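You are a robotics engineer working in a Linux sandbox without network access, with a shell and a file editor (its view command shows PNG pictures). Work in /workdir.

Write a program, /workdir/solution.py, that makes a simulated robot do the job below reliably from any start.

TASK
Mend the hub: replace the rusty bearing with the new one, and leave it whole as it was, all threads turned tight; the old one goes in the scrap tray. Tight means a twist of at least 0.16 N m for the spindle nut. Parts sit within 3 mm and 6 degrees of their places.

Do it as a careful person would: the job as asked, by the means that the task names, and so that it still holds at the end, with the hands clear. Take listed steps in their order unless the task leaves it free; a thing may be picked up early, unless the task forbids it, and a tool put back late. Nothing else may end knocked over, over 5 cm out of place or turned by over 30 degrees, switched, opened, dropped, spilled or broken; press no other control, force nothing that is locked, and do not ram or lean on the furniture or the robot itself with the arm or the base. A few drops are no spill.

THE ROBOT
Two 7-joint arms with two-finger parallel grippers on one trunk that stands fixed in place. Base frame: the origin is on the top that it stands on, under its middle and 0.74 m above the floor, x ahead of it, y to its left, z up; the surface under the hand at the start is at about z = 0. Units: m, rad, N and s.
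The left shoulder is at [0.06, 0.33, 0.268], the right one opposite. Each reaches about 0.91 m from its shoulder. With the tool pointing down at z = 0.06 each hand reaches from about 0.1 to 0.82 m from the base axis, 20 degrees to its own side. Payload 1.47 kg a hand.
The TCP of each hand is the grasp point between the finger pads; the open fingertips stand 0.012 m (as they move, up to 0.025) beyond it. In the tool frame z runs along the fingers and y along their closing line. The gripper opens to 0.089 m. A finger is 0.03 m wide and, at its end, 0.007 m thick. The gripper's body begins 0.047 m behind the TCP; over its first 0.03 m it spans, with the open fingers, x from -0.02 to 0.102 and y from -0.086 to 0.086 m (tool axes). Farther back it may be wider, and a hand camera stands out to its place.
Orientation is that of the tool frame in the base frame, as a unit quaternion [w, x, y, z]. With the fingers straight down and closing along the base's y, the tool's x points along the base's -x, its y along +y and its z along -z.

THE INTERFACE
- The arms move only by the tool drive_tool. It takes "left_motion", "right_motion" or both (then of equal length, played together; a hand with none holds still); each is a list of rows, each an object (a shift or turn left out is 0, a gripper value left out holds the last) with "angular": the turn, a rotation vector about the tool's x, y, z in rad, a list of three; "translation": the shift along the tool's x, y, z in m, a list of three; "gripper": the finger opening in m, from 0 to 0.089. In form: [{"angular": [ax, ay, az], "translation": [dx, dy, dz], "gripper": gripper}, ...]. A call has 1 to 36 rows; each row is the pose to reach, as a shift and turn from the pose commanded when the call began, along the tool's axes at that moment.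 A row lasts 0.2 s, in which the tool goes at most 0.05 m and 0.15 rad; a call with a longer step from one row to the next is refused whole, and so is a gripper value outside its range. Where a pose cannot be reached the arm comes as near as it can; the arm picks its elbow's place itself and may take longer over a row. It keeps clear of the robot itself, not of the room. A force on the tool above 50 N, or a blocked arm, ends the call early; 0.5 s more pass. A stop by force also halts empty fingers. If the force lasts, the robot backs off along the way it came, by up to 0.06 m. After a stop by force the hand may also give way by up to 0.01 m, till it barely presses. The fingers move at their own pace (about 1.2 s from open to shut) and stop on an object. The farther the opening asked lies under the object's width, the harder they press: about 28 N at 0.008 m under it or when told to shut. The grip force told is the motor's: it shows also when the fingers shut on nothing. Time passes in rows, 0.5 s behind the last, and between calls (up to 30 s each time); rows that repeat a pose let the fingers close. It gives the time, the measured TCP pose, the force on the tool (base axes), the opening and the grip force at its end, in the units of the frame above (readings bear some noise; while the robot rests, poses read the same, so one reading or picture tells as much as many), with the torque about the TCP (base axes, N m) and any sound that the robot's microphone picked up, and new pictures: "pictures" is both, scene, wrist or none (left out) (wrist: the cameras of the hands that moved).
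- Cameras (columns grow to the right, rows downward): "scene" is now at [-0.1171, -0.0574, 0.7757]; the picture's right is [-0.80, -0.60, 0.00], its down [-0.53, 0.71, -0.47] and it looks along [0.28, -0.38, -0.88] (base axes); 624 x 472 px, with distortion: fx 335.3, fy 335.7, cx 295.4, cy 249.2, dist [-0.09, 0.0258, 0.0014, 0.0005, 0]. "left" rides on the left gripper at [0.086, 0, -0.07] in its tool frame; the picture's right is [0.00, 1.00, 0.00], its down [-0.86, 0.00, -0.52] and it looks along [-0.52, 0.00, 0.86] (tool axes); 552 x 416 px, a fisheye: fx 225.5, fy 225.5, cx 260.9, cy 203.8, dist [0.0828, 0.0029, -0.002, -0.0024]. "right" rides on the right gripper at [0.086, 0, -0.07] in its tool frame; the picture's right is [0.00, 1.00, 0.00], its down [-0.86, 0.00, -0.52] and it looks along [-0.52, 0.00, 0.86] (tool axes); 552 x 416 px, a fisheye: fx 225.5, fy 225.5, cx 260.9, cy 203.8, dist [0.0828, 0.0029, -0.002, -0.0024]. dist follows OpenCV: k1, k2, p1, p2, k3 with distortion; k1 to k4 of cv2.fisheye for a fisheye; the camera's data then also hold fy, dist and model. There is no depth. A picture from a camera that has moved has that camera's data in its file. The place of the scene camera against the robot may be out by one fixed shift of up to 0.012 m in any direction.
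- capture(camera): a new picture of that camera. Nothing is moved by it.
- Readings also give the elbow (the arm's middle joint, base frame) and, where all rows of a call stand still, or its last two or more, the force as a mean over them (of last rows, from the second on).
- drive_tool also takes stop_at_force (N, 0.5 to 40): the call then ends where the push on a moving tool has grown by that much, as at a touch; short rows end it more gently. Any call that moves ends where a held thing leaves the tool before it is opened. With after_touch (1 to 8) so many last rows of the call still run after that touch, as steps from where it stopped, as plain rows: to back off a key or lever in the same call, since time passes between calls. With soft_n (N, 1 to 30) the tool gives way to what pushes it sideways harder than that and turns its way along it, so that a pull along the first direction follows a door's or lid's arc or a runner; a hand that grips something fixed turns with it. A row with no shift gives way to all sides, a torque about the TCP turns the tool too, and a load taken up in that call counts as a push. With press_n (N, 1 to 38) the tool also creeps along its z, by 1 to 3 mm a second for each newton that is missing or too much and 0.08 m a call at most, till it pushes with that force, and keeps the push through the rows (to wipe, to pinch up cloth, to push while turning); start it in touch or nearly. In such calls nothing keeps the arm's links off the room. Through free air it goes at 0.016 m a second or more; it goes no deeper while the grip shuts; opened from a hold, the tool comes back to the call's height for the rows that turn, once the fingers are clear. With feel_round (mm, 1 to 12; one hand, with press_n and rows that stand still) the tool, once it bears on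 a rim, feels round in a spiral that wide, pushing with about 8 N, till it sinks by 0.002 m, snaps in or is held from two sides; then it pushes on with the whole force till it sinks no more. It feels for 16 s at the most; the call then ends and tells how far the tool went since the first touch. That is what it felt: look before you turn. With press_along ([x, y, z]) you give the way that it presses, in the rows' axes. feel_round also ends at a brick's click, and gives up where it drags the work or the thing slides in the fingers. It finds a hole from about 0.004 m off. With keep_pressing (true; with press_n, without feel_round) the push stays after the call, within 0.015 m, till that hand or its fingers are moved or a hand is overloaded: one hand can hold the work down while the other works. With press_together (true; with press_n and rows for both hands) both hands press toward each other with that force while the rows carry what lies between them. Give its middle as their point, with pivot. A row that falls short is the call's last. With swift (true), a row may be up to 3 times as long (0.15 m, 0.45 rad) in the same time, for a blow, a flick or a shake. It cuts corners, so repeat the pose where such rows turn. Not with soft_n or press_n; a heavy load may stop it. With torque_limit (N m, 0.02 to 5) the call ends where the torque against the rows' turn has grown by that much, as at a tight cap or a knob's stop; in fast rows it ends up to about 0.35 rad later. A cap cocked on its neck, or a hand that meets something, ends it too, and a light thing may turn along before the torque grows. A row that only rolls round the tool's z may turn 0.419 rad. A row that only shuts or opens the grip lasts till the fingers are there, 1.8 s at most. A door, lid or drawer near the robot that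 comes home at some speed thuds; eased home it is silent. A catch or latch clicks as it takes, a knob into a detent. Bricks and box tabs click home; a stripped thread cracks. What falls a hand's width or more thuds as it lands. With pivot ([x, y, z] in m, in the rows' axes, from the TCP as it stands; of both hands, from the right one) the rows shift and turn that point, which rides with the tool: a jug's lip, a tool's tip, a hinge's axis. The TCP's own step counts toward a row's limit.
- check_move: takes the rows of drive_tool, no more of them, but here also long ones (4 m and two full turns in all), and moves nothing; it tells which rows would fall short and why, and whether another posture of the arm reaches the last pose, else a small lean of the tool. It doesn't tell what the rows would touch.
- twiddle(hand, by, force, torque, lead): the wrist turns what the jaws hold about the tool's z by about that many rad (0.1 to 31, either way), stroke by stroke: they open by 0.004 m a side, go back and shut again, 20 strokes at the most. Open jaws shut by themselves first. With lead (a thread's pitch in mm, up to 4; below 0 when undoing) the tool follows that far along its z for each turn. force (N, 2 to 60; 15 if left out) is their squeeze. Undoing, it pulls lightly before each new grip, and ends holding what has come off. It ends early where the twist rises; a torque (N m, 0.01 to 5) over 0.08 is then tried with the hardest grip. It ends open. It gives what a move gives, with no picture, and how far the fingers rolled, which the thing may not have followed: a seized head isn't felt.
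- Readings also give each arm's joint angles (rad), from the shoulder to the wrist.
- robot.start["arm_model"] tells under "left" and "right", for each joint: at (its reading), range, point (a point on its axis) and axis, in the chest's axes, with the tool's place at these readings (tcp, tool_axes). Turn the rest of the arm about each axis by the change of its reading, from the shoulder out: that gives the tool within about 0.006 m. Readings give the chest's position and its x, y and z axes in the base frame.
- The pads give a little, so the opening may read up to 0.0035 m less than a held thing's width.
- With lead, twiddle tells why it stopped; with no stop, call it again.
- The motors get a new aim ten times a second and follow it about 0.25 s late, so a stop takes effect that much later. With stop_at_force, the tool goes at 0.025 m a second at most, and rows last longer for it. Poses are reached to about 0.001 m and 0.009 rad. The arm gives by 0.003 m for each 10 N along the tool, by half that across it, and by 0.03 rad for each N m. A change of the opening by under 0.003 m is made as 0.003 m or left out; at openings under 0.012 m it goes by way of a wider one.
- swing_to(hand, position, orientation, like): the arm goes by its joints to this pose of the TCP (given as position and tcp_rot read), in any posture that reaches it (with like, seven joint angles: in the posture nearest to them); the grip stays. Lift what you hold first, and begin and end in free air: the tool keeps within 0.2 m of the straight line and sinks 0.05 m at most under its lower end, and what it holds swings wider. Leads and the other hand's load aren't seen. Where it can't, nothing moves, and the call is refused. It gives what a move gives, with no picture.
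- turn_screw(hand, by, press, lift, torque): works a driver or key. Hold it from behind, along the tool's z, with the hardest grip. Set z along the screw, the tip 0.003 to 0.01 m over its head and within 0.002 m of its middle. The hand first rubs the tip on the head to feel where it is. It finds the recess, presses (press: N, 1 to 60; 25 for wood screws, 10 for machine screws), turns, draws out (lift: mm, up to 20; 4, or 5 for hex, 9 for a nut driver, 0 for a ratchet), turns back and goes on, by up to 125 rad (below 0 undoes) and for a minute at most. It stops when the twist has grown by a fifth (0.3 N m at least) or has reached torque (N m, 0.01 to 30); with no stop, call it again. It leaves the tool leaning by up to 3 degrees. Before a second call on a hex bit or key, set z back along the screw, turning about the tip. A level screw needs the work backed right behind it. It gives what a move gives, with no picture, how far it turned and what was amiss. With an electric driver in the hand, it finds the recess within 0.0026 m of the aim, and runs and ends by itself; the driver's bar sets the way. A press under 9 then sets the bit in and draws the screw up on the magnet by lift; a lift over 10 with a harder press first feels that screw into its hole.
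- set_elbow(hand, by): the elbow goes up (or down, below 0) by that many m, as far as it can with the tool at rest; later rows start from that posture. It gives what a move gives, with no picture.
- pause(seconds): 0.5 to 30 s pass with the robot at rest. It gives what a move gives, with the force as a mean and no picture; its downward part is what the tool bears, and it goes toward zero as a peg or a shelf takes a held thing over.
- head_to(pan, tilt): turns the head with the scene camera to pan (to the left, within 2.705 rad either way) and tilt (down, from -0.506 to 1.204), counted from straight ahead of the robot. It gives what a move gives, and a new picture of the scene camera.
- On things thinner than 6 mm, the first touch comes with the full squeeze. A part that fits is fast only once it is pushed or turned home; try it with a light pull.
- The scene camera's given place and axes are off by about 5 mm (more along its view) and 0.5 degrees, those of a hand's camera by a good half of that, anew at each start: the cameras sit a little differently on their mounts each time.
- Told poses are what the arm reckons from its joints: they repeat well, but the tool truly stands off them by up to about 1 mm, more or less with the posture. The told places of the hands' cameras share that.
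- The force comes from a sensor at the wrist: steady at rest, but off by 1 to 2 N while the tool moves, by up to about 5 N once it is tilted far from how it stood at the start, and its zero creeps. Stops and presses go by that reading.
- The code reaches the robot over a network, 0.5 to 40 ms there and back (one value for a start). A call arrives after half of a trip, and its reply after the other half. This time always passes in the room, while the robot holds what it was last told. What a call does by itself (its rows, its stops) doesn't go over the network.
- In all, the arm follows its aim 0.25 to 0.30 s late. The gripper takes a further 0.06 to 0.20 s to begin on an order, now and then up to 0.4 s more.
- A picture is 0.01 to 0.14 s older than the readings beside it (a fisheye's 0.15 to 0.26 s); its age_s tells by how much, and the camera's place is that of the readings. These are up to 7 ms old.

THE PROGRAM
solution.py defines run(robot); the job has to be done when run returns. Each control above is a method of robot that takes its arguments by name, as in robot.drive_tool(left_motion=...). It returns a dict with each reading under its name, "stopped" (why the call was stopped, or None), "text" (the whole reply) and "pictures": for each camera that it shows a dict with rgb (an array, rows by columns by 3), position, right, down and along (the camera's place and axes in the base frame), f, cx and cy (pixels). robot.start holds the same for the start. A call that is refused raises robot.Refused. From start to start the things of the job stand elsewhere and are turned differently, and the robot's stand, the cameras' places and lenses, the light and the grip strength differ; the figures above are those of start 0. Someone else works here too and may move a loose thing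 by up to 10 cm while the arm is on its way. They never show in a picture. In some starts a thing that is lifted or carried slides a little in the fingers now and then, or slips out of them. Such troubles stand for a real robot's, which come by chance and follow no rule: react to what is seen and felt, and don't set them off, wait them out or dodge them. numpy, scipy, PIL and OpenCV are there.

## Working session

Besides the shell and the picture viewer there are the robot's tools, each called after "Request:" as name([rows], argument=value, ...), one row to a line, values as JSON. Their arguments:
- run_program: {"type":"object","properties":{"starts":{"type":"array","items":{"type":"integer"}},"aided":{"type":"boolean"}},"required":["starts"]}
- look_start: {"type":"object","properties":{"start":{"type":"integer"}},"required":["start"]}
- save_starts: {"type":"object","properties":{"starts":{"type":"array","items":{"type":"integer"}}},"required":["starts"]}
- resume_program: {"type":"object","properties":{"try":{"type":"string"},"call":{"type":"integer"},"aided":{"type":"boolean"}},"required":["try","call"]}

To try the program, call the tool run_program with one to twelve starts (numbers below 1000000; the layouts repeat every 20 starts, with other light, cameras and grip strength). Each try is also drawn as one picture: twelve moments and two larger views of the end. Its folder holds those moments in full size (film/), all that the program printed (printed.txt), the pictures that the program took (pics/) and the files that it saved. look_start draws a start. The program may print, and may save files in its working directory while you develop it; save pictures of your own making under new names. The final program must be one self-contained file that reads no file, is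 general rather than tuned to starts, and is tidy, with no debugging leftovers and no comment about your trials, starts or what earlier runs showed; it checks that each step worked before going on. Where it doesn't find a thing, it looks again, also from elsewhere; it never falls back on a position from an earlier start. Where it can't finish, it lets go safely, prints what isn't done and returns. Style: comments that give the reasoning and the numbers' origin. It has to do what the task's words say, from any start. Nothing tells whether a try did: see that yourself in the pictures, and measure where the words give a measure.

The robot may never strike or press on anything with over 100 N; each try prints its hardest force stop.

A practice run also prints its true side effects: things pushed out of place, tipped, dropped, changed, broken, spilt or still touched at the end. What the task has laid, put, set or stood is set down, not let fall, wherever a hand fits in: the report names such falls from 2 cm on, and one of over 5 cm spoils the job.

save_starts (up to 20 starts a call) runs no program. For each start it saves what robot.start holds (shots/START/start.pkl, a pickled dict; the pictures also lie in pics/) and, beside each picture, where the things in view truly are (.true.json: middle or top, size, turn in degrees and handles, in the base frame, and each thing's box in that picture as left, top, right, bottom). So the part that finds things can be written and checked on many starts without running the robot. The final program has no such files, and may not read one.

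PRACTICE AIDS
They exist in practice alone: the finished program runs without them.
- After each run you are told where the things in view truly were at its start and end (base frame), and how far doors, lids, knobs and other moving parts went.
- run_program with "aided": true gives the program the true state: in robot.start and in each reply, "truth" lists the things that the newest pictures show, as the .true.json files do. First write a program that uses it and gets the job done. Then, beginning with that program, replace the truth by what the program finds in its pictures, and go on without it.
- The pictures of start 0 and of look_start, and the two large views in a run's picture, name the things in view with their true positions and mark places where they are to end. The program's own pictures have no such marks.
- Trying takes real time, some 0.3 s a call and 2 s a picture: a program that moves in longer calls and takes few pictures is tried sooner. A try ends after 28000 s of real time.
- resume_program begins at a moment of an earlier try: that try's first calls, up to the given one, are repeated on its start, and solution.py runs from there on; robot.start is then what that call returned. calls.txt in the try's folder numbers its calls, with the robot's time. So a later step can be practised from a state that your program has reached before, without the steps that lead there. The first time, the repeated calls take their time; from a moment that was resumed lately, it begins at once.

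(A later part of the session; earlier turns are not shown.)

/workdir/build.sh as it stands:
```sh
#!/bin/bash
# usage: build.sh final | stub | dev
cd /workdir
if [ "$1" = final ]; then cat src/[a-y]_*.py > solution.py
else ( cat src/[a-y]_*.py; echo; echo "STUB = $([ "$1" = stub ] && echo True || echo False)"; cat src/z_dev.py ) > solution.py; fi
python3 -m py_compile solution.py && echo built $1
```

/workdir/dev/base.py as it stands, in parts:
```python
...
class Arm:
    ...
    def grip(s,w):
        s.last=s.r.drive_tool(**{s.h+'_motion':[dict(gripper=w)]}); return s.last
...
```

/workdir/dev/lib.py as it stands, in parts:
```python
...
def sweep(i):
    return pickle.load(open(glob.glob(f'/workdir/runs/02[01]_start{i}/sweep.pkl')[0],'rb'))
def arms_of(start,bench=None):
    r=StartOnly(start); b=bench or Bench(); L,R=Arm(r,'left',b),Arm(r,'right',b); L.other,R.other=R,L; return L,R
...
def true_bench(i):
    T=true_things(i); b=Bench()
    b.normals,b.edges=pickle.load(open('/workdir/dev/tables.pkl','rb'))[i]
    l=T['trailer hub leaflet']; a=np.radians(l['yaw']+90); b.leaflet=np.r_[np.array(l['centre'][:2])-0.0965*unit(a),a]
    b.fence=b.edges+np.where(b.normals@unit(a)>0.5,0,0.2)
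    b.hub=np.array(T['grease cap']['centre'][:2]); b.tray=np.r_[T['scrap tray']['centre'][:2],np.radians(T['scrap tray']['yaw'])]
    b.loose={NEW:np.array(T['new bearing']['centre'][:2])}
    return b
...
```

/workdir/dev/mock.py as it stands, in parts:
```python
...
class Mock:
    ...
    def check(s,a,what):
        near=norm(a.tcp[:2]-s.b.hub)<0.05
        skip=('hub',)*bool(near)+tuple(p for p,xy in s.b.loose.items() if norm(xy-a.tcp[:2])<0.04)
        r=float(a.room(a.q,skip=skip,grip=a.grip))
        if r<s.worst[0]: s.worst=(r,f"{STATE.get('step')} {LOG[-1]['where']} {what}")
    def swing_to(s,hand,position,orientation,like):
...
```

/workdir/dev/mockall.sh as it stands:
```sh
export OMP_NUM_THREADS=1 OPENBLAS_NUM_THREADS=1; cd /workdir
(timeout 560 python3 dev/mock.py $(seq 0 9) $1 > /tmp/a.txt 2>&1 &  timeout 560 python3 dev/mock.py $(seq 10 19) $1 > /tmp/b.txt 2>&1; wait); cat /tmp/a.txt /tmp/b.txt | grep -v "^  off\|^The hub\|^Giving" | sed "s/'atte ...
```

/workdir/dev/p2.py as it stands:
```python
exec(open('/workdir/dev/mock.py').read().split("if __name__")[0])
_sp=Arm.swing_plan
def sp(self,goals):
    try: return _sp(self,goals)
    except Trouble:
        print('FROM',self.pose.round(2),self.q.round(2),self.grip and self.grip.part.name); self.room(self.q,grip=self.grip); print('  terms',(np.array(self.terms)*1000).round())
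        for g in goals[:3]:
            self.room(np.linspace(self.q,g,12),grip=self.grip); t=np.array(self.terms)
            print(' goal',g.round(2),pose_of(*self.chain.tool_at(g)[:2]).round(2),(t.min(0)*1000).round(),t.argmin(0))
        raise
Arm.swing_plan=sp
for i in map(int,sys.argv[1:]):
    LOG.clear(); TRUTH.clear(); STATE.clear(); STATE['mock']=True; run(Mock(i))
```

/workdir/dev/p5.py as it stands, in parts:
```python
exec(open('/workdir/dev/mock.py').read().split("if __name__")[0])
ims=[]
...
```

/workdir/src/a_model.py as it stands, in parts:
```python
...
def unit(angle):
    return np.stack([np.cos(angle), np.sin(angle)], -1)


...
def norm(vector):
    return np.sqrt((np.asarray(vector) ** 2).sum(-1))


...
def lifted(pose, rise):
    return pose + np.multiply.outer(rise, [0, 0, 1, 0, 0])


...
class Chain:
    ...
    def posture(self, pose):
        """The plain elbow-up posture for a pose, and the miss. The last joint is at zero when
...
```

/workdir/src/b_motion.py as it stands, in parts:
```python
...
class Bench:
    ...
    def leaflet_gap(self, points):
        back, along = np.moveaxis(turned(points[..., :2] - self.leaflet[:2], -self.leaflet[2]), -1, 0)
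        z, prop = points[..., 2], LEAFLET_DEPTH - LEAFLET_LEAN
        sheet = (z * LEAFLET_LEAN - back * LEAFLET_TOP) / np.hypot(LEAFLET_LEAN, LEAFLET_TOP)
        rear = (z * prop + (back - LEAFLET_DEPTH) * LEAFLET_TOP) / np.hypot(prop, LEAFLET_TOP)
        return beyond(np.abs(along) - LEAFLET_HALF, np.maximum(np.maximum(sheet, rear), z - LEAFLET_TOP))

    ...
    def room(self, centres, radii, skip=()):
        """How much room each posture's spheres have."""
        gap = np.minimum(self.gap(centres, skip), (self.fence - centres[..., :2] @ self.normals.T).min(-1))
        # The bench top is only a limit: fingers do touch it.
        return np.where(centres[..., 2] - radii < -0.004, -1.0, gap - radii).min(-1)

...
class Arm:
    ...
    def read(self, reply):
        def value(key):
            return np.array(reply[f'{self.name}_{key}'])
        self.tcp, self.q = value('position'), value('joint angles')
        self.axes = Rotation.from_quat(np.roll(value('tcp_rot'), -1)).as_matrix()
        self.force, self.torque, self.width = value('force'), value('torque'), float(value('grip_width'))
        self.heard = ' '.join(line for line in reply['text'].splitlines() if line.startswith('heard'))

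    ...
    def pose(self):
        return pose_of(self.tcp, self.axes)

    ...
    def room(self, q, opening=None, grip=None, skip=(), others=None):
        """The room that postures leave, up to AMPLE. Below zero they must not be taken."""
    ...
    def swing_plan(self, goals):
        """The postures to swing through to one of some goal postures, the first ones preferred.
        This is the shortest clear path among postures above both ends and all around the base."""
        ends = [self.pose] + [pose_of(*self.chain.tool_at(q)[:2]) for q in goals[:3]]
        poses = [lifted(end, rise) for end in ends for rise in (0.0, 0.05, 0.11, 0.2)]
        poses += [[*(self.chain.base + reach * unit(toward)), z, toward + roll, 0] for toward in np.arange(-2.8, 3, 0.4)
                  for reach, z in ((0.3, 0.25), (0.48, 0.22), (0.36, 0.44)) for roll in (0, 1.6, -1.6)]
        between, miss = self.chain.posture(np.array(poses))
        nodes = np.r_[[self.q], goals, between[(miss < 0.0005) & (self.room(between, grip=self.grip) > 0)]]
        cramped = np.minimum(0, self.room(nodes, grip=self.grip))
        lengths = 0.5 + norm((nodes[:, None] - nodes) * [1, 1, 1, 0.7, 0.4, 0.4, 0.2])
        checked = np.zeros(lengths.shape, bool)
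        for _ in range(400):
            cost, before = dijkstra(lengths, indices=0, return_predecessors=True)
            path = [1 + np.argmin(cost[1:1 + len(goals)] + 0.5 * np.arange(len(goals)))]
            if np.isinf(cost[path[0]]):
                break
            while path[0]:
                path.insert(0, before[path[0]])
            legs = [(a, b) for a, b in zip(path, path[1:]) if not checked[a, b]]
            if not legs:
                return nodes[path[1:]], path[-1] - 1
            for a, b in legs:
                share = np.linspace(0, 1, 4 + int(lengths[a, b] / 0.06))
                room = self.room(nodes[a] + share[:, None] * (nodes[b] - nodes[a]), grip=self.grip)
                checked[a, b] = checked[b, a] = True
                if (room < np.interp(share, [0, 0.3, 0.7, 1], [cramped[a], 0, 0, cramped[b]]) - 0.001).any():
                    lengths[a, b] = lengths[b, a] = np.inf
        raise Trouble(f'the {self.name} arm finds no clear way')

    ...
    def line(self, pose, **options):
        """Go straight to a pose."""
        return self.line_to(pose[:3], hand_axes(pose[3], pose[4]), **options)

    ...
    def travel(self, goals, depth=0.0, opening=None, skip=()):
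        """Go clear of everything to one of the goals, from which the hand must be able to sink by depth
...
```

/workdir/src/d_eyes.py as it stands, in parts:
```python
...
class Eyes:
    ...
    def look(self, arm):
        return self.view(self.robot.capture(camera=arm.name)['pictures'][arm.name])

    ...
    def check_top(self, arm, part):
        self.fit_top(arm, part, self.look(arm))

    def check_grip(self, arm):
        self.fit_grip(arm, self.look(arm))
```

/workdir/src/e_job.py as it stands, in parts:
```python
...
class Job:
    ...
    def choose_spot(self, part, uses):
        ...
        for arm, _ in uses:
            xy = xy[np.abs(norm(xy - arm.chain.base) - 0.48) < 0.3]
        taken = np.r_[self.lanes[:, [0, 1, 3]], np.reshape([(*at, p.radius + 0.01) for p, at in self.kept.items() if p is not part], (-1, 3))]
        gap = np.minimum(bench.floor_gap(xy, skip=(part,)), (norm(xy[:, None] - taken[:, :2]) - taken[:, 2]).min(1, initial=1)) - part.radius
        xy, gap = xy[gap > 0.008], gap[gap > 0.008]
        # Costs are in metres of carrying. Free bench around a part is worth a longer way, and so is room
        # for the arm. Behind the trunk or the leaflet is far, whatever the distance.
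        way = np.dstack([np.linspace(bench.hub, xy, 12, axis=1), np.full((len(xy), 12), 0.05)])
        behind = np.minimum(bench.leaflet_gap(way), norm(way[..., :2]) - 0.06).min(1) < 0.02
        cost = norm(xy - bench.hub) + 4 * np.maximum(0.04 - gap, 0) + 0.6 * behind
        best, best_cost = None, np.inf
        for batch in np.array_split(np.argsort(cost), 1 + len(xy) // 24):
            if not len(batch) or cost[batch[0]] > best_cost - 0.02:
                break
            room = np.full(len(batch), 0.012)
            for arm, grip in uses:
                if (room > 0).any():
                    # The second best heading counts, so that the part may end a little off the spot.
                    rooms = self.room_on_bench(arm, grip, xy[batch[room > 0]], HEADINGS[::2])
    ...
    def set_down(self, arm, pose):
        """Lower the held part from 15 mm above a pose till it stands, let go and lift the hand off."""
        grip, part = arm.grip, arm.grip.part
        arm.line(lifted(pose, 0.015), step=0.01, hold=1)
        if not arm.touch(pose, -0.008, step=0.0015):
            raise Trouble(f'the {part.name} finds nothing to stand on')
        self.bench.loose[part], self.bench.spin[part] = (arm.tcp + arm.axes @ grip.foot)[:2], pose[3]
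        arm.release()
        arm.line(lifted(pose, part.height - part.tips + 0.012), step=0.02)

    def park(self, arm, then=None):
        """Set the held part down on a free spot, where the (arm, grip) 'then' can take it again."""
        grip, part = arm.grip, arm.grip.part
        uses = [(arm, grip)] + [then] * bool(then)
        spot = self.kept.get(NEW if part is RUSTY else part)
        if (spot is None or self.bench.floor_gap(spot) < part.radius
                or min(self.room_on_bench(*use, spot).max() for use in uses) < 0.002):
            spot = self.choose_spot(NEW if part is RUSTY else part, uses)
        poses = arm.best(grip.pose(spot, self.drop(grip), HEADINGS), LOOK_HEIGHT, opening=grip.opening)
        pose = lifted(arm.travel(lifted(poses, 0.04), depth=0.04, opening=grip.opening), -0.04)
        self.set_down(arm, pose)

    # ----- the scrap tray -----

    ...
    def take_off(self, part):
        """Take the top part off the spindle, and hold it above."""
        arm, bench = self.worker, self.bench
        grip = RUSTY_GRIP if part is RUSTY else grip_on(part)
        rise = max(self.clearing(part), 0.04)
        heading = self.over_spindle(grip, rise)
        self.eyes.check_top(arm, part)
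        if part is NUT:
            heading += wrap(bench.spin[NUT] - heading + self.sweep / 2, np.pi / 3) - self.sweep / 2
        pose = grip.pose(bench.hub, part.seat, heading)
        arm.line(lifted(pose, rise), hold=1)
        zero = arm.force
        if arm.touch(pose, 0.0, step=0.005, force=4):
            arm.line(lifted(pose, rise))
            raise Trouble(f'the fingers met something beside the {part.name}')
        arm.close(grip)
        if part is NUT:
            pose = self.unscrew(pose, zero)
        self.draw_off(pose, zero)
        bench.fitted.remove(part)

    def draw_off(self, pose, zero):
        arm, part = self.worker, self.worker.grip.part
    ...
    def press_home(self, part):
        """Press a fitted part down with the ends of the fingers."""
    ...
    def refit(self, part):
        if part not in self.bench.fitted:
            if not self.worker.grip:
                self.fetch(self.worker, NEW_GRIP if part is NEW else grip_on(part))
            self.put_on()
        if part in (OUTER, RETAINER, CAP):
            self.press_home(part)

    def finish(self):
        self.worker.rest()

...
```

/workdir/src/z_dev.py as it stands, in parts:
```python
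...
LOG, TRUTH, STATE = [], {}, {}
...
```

View /workdir/pics/feas.png

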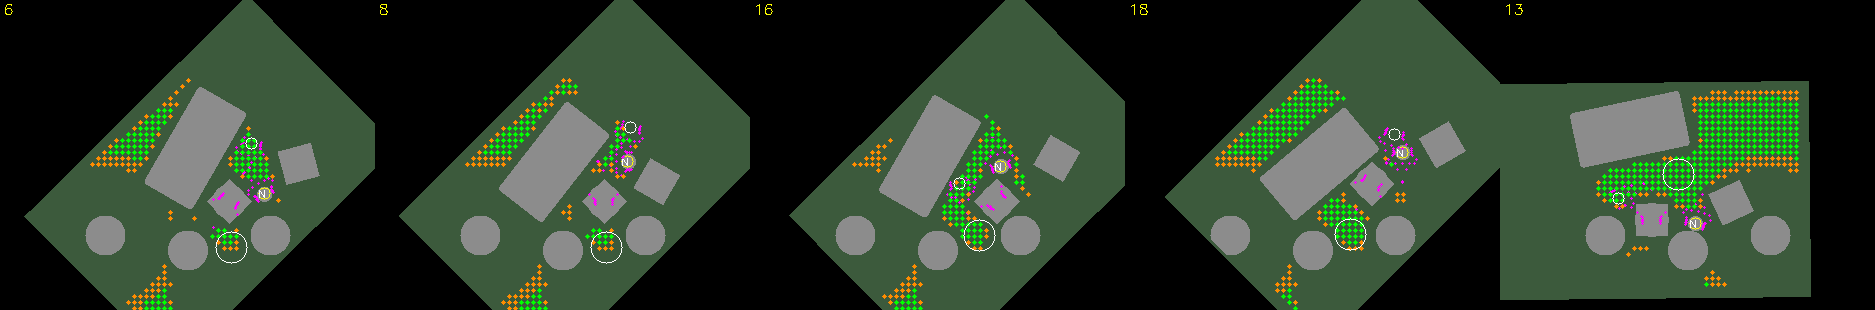

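```bash
cd /workdir; python3 - <<'EOF'
import re
p='src/e_job.py'; s=open(p).read()
s=s.replace("""        behind = np.minimum(bench.leaflet_gap(way), norm(way[..., :2]) - 0.06).min(1) < 0.02
        cost = norm(xy - bench.hub) + 4 * np.maximum(0.04 - gap, 0) + 0.6 * behind
""","""        detour = 0.5 * (bench.leaflet_gap(way).min(1) < 0.02) + 1.0 * (norm(way[..., :2]).min(1) < 0.08) * (xy[:, 0] < -0.1)
        cost = norm(xy - bench.hub) + 4 * np.maximum(0.04 - gap, 0) + detour
""")
open(p,'w').write(s)
p='src/b_motion.py'; s=open(p).read()
s=s.replace("((0.3, 0.25), (0.48, 0.22), (0.36, 0.44))","((0.3, 0.25), (0.48, 0.22), (0.22, 0.35), (0.4, 0.42))")
open(p,'w').write(s)
EOF
export OMP_NUM_THREADS=1; (timeout 500 python3 dev/mock.py 6 8 > /tmp/a.txt 2>&1 & timeout 500 python3 dev/mock.py 16 18 13 > /tmp/b.txt 2>&1; wait); cat /tmp/a.txt /tmp/b.txt | cut -c1-200
```

```text
--- 6
Trying again: the left arm finds no clear way.
Trying again: the left arm finds no clear way.
Trying again: the left arm finds no clear way.
Giving up: the left arm finds no clear way. Not done: take off the washer; take off the outer bearing; take off the hub body; take off the spacer; put the rusty bearing in the tray; fit the new bearin
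calls 101 clock 201.8 cpu 26 step strip washer
  worker left worst 0.0017 strip grease cap ['attempt', 'strip', 'park', 'travel', 'drive'] drive swings 8 picks 0 26s
--- 8
Trying again: the left arm finds no clear way.
Trying again: the left arm finds no clear way.
Trying again: the left arm finds no clear way.
Giving up: the left arm finds no clear way. Not done: take off the washer; take off the outer bearing; take off the hub body; take off the spacer; put the rusty bearing in the tray; fit the new bearin
calls 98 clock 197.9 cpu 52 step strip washer
  worker left worst 0.0050 strip nut retainer ['attempt', 'strip', 'park', 'set_down', 'line', 'line_to', 'drive'] drive swings 4 picks 0 26s
--- 16
Trying again: the left arm finds no clear way.
Trying again: the left arm finds no clear way.
Trying again: the left arm finds no clear way.
Giving up: the left arm finds no clear way. Not done: take off the outer bearing; take off the hub body; take off the spacer; put the rusty bearing in the tray; fit the new bearing; fit the spacer; fi
calls 110 clock 214.3 cpu 33 step strip outer bearing
  worker left worst 0.0038 prepare ['attempt', 'prepare', 'locate_hub', 'travel', 'drive'] drive swings 5 picks 0 33s
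--- 18
Trying again: the left arm finds no clear way.
Trying again: the left arm finds no clear way.
Trying again: the left arm finds no clear way.
Giving up: the left arm finds no clear way. Not done: take off the washer; take off the outer bearing; take off the hub body; take off the spacer; put the rusty bearing in the tray; fit the new bearin
calls 99 clock 186.6 cpu 59 step strip washer
  worker left worst 0.0054 strip spindle nut ['attempt', 'strip', 'take_off', 'over_spindle', 'travel', 'drive'] drive swings 6 picks 0 26s
--- 13
  off new bearing [-13.  -6.] tilt 0
Trying again: the right hand has no room at [ 0.097 -0.036].
The hub is mended.
calls 482 clock 937.6 cpu 89 step finish
  worker right worst -0.0180 refit new bearing ['attempt', 'refit', 'fetch', 'park', 'travel', 'drive'] drive swings 32 picks 9 30s
```

```bash
cd /workdir; export OMP_NUM_THREADS=1; timeout 500 python3 dev/p2.py 6 18 2>&1 | cut -c1-220 | awk '!seen[$0]++' | head -12; python3 - <<'EOF'
exec(open('/workdir/dev/lib.py').read())
L,R=arms_of(sweep(6)['start'],true_bench(6)); print(L.chain.low,L.chain.high)
for reach in (0.16,0.2,0.24,0.28):
  for z in (0.1,0.25,0.35,0.45,0.55):
    p=np.array([*(L.chain.base+reach*unit(1.5)),z,1.5,0]); q,m=L.chain.posture(p); L.room(q); print(reach,z,q.round(2),round(m,4),(np.array(L.terms)*1000).round())
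EOF
```

```text
FROM [ 0.2  -0.16  0.14 -1.31  0.  ] [ 1.3   0.24  0.    2.   -0.    0.91 -0.01] washer
  terms [  5. 147.  51.  58.]
 goal [ 2.44  0.25 -0.    2.25  0.    0.64  1.13] [-0.3   0.03  0.06 -1.31 -0.  ] [  5.   4.  -2. -11.   2. -25. -50. -73. -75. -49. -14.  22.] [0 0 2 2 2 1 1 1 1 1 1 1]
 goal [2.44 0.25 0.   2.25 0.   0.64 0.87] [-0.3   0.03  0.06  4.71  0.  ] [  5.   4.  -3. -12.   4. -25. -50. -73. -75. -49. -14.  22.] [0 0 2 2 2 1 1 1 1 1 1 1]
 goal [ 2.44  0.25 -0.    2.25  0.    0.64  1.4 ] [-0.3   0.03  0.06 -1.05 -0.  ] [  5.   4.   0. -10.   1. -25. -50. -73. -75. -49. -14.  22.] [0 0 2 2 2 1 1 1 1 1 1 1]
Trying again: the left arm finds no clear way.
FROM [ 0.2  -0.17  0.17 -1.31  0.  ] [ 1.3   0.2   0.    1.96 -0.    0.98 -0.01] washer
  terms [ 29. 150.  52.  60.]
 goal [ 2.44  0.25 -0.    2.25  0.    0.64  1.13] [-0.3   0.03  0.06 -1.31 -0.  ] [ 29.  22.  -3. -12.   3. -23. -52. -69. -80. -51. -14.  22.] [0 0 2 2 2 1 1 1 1 1 1 1]
 goal [2.44 0.25 0.   2.25 0.   0.64 0.87] [-0.3   0.03  0.06  4.71  0.  ] [ 29.  21.  -5. -12.   2. -23. -52. -69. -80. -51. -14.  22.] [0 2 2 2 2 1 1 1 1 1 1 1]
 goal [ 2.44  0.25 -0.    2.25  0.    0.64  1.4 ] [-0.3   0.03  0.06 -1.05 -0.  ] [ 29.  22.  -1. -10.   2. -23. -52. -69. -80. -51. -14.  22.] [0 0 2 2 2 1 1 1 1 1 1 1]
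Giving up: the left arm finds no clear way. Not done: take off the washer; take off the outer bearing; take off the hub body; take off the spacer; put the rusty bearing in the tray; fit the new bearing; fit the spacer; f
[-3.05433 -2.02458 -3.05433 -0.05236 -3.05433 -1.65806 -3.05433] [3.05433 2.05949 3.05433 3.15905 3.05433 3.10669 3.05433]Traceback (most recent call last):
  File "<stdin>", line 5, in <module>
  File "sol", line 414, in room
  File "sol", line 349, in room
  File "sol", line 339, in gap
  File "sol", line 309, in square_gap
TypeError: bad operand type for unary -: 'NoneType'
```

```bash
cd /workdir; python3 - <<'EOF'
p='src/e_job.py'; s=open(p).read()
s=s.replace(" + 1.0 * (norm(way[..., :2]).min(1) < 0.08) * (xy[:, 0] < -0.1)"," + 1.0 * (xy[:, 0] < -0.08)")
open(p,'w').write(s)
EOF
python3 - <<'EOF'
exec(open('/workdir/dev/lib.py').read())
b=true_bench(6); b.plate=0
L,R=arms_of(sweep(6)['start'],b)
for reach in (0.16,0.2,0.24,0.28):
  for z in (0.1,0.25,0.35,0.45,0.55):
    p=np.array([*(L.chain.base+reach*unit(1.5)),z,1.5,0]); q,m=L.chain.posture(p); L.room(q); print(reach,z,q.round(2),round(m,4),(np.array(L.terms)*1000).round())
EOF
export OMP_NUM_THREADS=1; (timeout 500 python3 dev/mock.py 6 8 map > /tmp/a.txt 2>&1 & timeout 500 python3 dev/mock.py 16 18 map > /tmp/b.txt 2>&1; wait); cat /tmp/a.txt /tmp/b.txt | cut -c1-200
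```

```text
0.16 0.1 [-1.5  -1.26  0.    3.16  0.    1.18  0.  ] 0.0439 [ 65.  -3.  12. -12.]
0.16 0.25 [-1.5  -1.22  0.    2.79  0.    1.58  0.  ] 0.0 [75.  2. 43. 10.]
0.16 0.35 [-1.5  -1.09  0.    2.45  0.    1.78  0.  ] 0.0 [75. 27. 54. 30.]
0.16 0.45 [-1.5  -0.91  0.    2.07 -0.    1.98  0.  ] 0.0 [75. 64. 92. 53.]
0.16 0.55 [-1.5  -0.68  0.    1.61 -0.    2.22  0.  ] 0.0 [ 75. 120. 123.  41.]
0.2 0.1 [-1.5  -0.89  0.    3.11  0.    0.92  0.  ] 0.0 [45. 68. 17. -9.]
0.2 0.25 [-1.5  -1.04  0.    2.73  0.    1.45  0.  ] 0.0 [45. 37. 59. 14.]
0.2 0.35 [-1.5  -0.95  0.    2.41  0.    1.68  0.  ] 0.0 [45. 56. 76. 33.]
0.2 0.45 [-1.5  -0.8   0.    2.03 -0.    1.91  0.  ] 0.0 [ 45.  90. 107.  56.]
0.2 0.55 [-1.5  -0.58  0.    1.56 -0.    2.16  0.  ] 0.0 [ 45. 145. 124.  45.]
0.24 0.1 [-1.5  -0.64  0.    3.    0.    0.78  0.  ] 0.0 [ 15. 130.  31.  -2.]
0.24 0.25 [-1.5  -0.86  0.    2.66  0.    1.34  0.  ] 0.0 [15. 76. 66. 18.]
0.24 0.35 [-1.5  -0.81  0.    2.35 -0.    1.6   0.  ] 0.0 [15. 87. 92. 37.]
0.24 0.45 [-1.5  -0.68  0.    1.98 -0.    1.85  0.  ] 0.0 [ 15. 119. 110.  59.]
0.24 0.55 [-1.5  -0.48  0.    1.5  -0.    2.12  0.  ] 0.0 [ 15. 174. 125.  47.]
0.28 0.1 [-1.5  -0.44  0.    2.87  0.    0.71  0.  ] 0.0 [-15. 183.  44.   5.]
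0.28 0.25 [-1.5  -0.69  0.    2.57 -0.    1.26  0.  ] 0.0 [-15. 118.  75.  23.]
0.28 0.35 [-1.5  -0.67  0.    2.27 -0.    1.54  0.  ] 0.0 [-15. 122.  96.  41.]
0.28 0.45 [-1.5  -0.56  0.    1.91 -0.    1.8   0.  ] 0.0 [-15. 150. 112.  63.]
0.28 0.55 [-1.5  -0.37  0.    1.42 -0.    2.09  0.  ] 0.0 [-15. 198. 127.  49.]
--- 6
  off new bearing [-2.  3.] tilt 0
The hub is mended.
calls 385 clock 799.9 cpu 24 step finish
  worker left worst -0.0029 refit outer bearing ['attempt', 'refit', 'fetch', 'pick', 'travel', 'drive'] drive swings 27 picks 9 24s
--- 8
Trying again: the rusty bearing finds nothing to stand on.
Trying again: the rusty bearing finds nothing to stand on.
Trying again: the rusty bearing finds nothing to stand on.
Giving up: the rusty bearing finds nothing to stand on. Not done: put the rusty bearing in the tray; fit the new bearing; fit the spacer; fit the hub body; fit the outer bearing; fit the washer; fit t
calls 182 clock 379.8 cpu 40 step scrap
  worker left worst 0.0050 strip nut retainer ['attempt', 'strip', 'park', 'set_down', 'line', 'line_to', 'drive'] drive swings 10 picks 1 16s
--- 16
The hub is mended.
calls 377 clock 758.4 cpu 23 step finish
  worker left worst -0.0003 refit grease cap ['attempt', 'refit', 'put_on', 'over_spindle', 'travel', 'swing'] swing swings 21 picks 9 23s
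--- 18
The hub is mended.
calls 383 clock 789.4 cpu 50 step finish
  worker left worst 0.0054 strip spindle nut ['attempt', 'strip', 'take_off', 'over_spindle', 'travel', 'drive'] drive swings 27 picks 9 27s
```

```bash
cd /workdir; sed -i 's/if not arm.touch(pose, -0.008, step=0.0015):/if not arm.touch(pose, -0.012, step=0.0015):/' src/e_job.py
python3 - <<'EOF'
p='/workdir/dev/mock.py'; s=open(p).read()
s=s.replace("""s.worst=(r,f"{STATE.get('step')} {LOG[-1]['where']} {what}")""","""s.worst=(r,f"{STATE.get('step')} {LOG[-1]['where'][1:]} {what} {(np.array(a.terms)*1000).round()} {a.pose.round(2)}")""")
open(p,'w').write(s)
EOF
bash dev/mockall.sh map
```

```text
0 calls 350 clock 697.9 cpu 17    worker left worst -0.0048 refit new bearing [refit, fetch, pick, line, line_to, drive] drive [29. -5. 41. 38.] [ 0.09 -0.17  0.05  1.31  0.68] swings 5 picks 8 17s 
1 calls 432 clock 808.2 cpu 36    worker right worst -0.0023 scrap [scrap, set_down, release, jaws, drive] drive [ -2. 149.  70.  21.] [ 0.23 -0.12  0.03 -0.26  0.62] swings 7 picks 8 19s 
2 calls 349 clock 687.2 cpu 51    worker left worst 0.0003 scrap [scrap, set_down, release, jaws, drive] drive [  0. 106.  63.  19.] [ 0.29 -0.44  0.03  1.22  0.62] swings 6 picks 8 15s 
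3 calls 368 clock 735.6 cpu 70    worker left worst 0.0038 refit outer bearing [refit, put_on, over_spindle, travel, drive] drive [108.  36.   4.  62.] [ 0.01 -0.19  0.16 -0.26  0.  ] swings 12 picks 9 19s 
4 calls 433 clock 789.4 cpu 85    worker right worst -0.0033 scrap [scrap, set_down, release, jaws, drive] drive [-3. 37. 72. 21.] [ 0.15 -0.12  0.03  0.61  0.62] swings 5 picks 8 15s 
5 calls 352 clock 707.8 cpu 102    worker right worst 0.0003 scrap [scrap, set_down, release, jaws, drive] drive [  0. 170.  89.  34.] [ 0.29 -0.18  0.03  0.61  0.62] swings 9 picks 8 17s 
6 calls 385 clock 799.5 cpu 127    worker left worst -0.0029 refit outer bearing [refit, fetch, pick, travel, drive] drive [-3. 83. 62. 40.] [ 0.18 -0.1   0.11 -1.48 -0.  ] swings 27 picks 9 25s 
7 calls 350 clock 694.2 cpu 141    worker left worst 0.0023 scrap [scrap, set_down, release, jaws, drive] drive [  2. 114.  73.  25.] [0.26 0.13 0.03 4.45 0.62] swings 6 picks 8 14s 
8 calls 371 clock 766.9 cpu 164    worker left worst 0.0010 scrap [scrap, set_down, release, jaws, drive] drive [  1. 171.  47.   7.] [ 0.28 -0.37  0.03  0.26  0.32] swings 14 picks 9 22s 
9 calls 371 clock 764.8 cpu 185    worker left worst -0.0012 scrap [scrap, fetch, pick, use, rest, swing] swing [ -1. 196. 103.  50.] [ 0.36 -0.02  0.23  3.69  0.54] swings 17 picks 9 21s 
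10 calls 350 clock 703.3 cpu 21    worker left worst -0.0025 scrap [scrap, set_down, release, jaws, drive] drive [-2. 99. 48. 39.] [ 0.27 -0.41  0.03  1.31  0.62] swings 7 picks 8 21s 
11 calls 442 clock 797.1 cpu 37    worker right worst -0.0020 scrap [scrap, set_down, release, jaws, drive] drive [-2. 44. 92. 36.] [ 0.17 -0.05  0.03  0.61  0.62] swings 16 picks 8 16s 
12 calls 377 clock 758.8 cpu 60    worker left worst -0.0047 scrap [scrap, travel, swing] swing [ -5. 174.  77.  24.] [ 0.38 -0.13  0.11 -1.17  0.  ] swings 23 picks 9 23s 
13 Trying again: the right hand has no room at [ 0.097 -0.036]. calls 482 clock 937.4 cpu 85    worker right worst -0.0180 refit new bearing [refit, fetch, park, travel, drive] drive [ 79. -18.  86.  38.] [ 0.09 -0.03  0.1  -0.79  0.35] swings 32 picks 9 25s 
14 calls 354 clock 718.3 cpu 106    worker left worst -0.0043 scrap [scrap, set_down, release, jaws, drive] drive [-4. 93. 58. 28.] [ 0.41 -0.37  0.03  2.71  0.62] swings 10 picks 8 21s 
15 calls 375 clock 781.7 cpu 129    worker left worst -0.0055 strip spindle nut [strip, park, set_down, touch, line, line_to, drive] drive [ -6. 134. 115.  43.] [ 0.35 -0.15  0.03  1.31 -0.  ] swings 17 picks 9 23s 
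16 calls 377 clock 758.0 cpu 153    worker left worst -0.0003 refit grease cap [refit, put_on, over_spindle, travel, swing] swing [ -0. 120.  35.  33.] [ 0.24 -0.32  0.12 -0.3  -0.02] swings 21 picks 9 24s 
17 calls 350 clock 691.8 cpu 169    worker right worst -0.0022 scrap [scrap, set_down, release, jaws, drive] drive [ -2. 165.  48.  11.] [ 0.2  -0.2   0.03 -0.09  0.62] swings 7 picks 8 16s 
18 calls 383 clock 789.0 cpu 194    worker left worst 0.0054 strip spindle nut [strip, take_off, over_spindle, travel, drive] drive [49. 72.  5. 15.] [ 0.19 -0.36  0.13 -1.05 -0.  ] swings 27 picks 9 26s 
19 calls 350 clock 694.9 cpu 212    worker left worst -0.0014 scrap [scrap, set_down, release, jaws, drive] drive [ -1. 148. 103.  45.] [ 0.46 -0.31  0.03  2.71  0.62] swings 7 picks 8 18s 
```

```bash
cd /workdir; python3 - <<'EOF'
p='src/e_job.py'; s=open(p).read()
s=s.replace("""        self.draw_off(pose, zero)
        bench.fitted.remove(part)
""","""        self.draw_off(pose, zero)
        bench.fitted.remove(part)
        self.eyes.check_grip(arm)
""")
s=s.replace("""        pose = lifted(arm.travel(lifted(poses, 0.04), depth=0.04, opening=grip.opening), -0.04)
        self.set_down(arm, pose)
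""","""        pose = lifted(arm.travel(lifted(poses, 0.04), depth=0.04, opening=grip.opening), -0.04)
        self.eyes.look(arm)
        self.set_down(arm, pose)
""")
s=s.replace("""            self.press_home(part)

    def finish""","""            self.press_home(part)
        self.eyes.check_top(self.worker, part)

    def finish""")
s=s.replace("""                self.set_down(arm, pose)
                arm.line(lifted(pose, 0.09))
""","""                pose[:2] += self.bench.tray[:2] - expected[:2]
                self.set_down(arm, pose)
                arm.line(lifted(pose, 0.09))
""")
open(p,'w').write(s)
EOF
OMP_NUM_THREADS=1 python3 dev/mock.py 7 && ./build.sh stub
```

```text
--- 7
  in hand spindle nut [ 0.  -0.  -2.3] tilt 0
  off new bearing [-5. -7.] tilt 0
The hub is mended.
calls 373 clock 694.0 cpu 13 step finish
  worker left worst -0.0005 scrap ['scrap', 'set_down', 'release', 'jaws', 'drive'] drive [ -0. 115.  75.  26.] [0.26 0.13 0.03 4.45 0.62] swings 6 picks 8 13s
built stub
```

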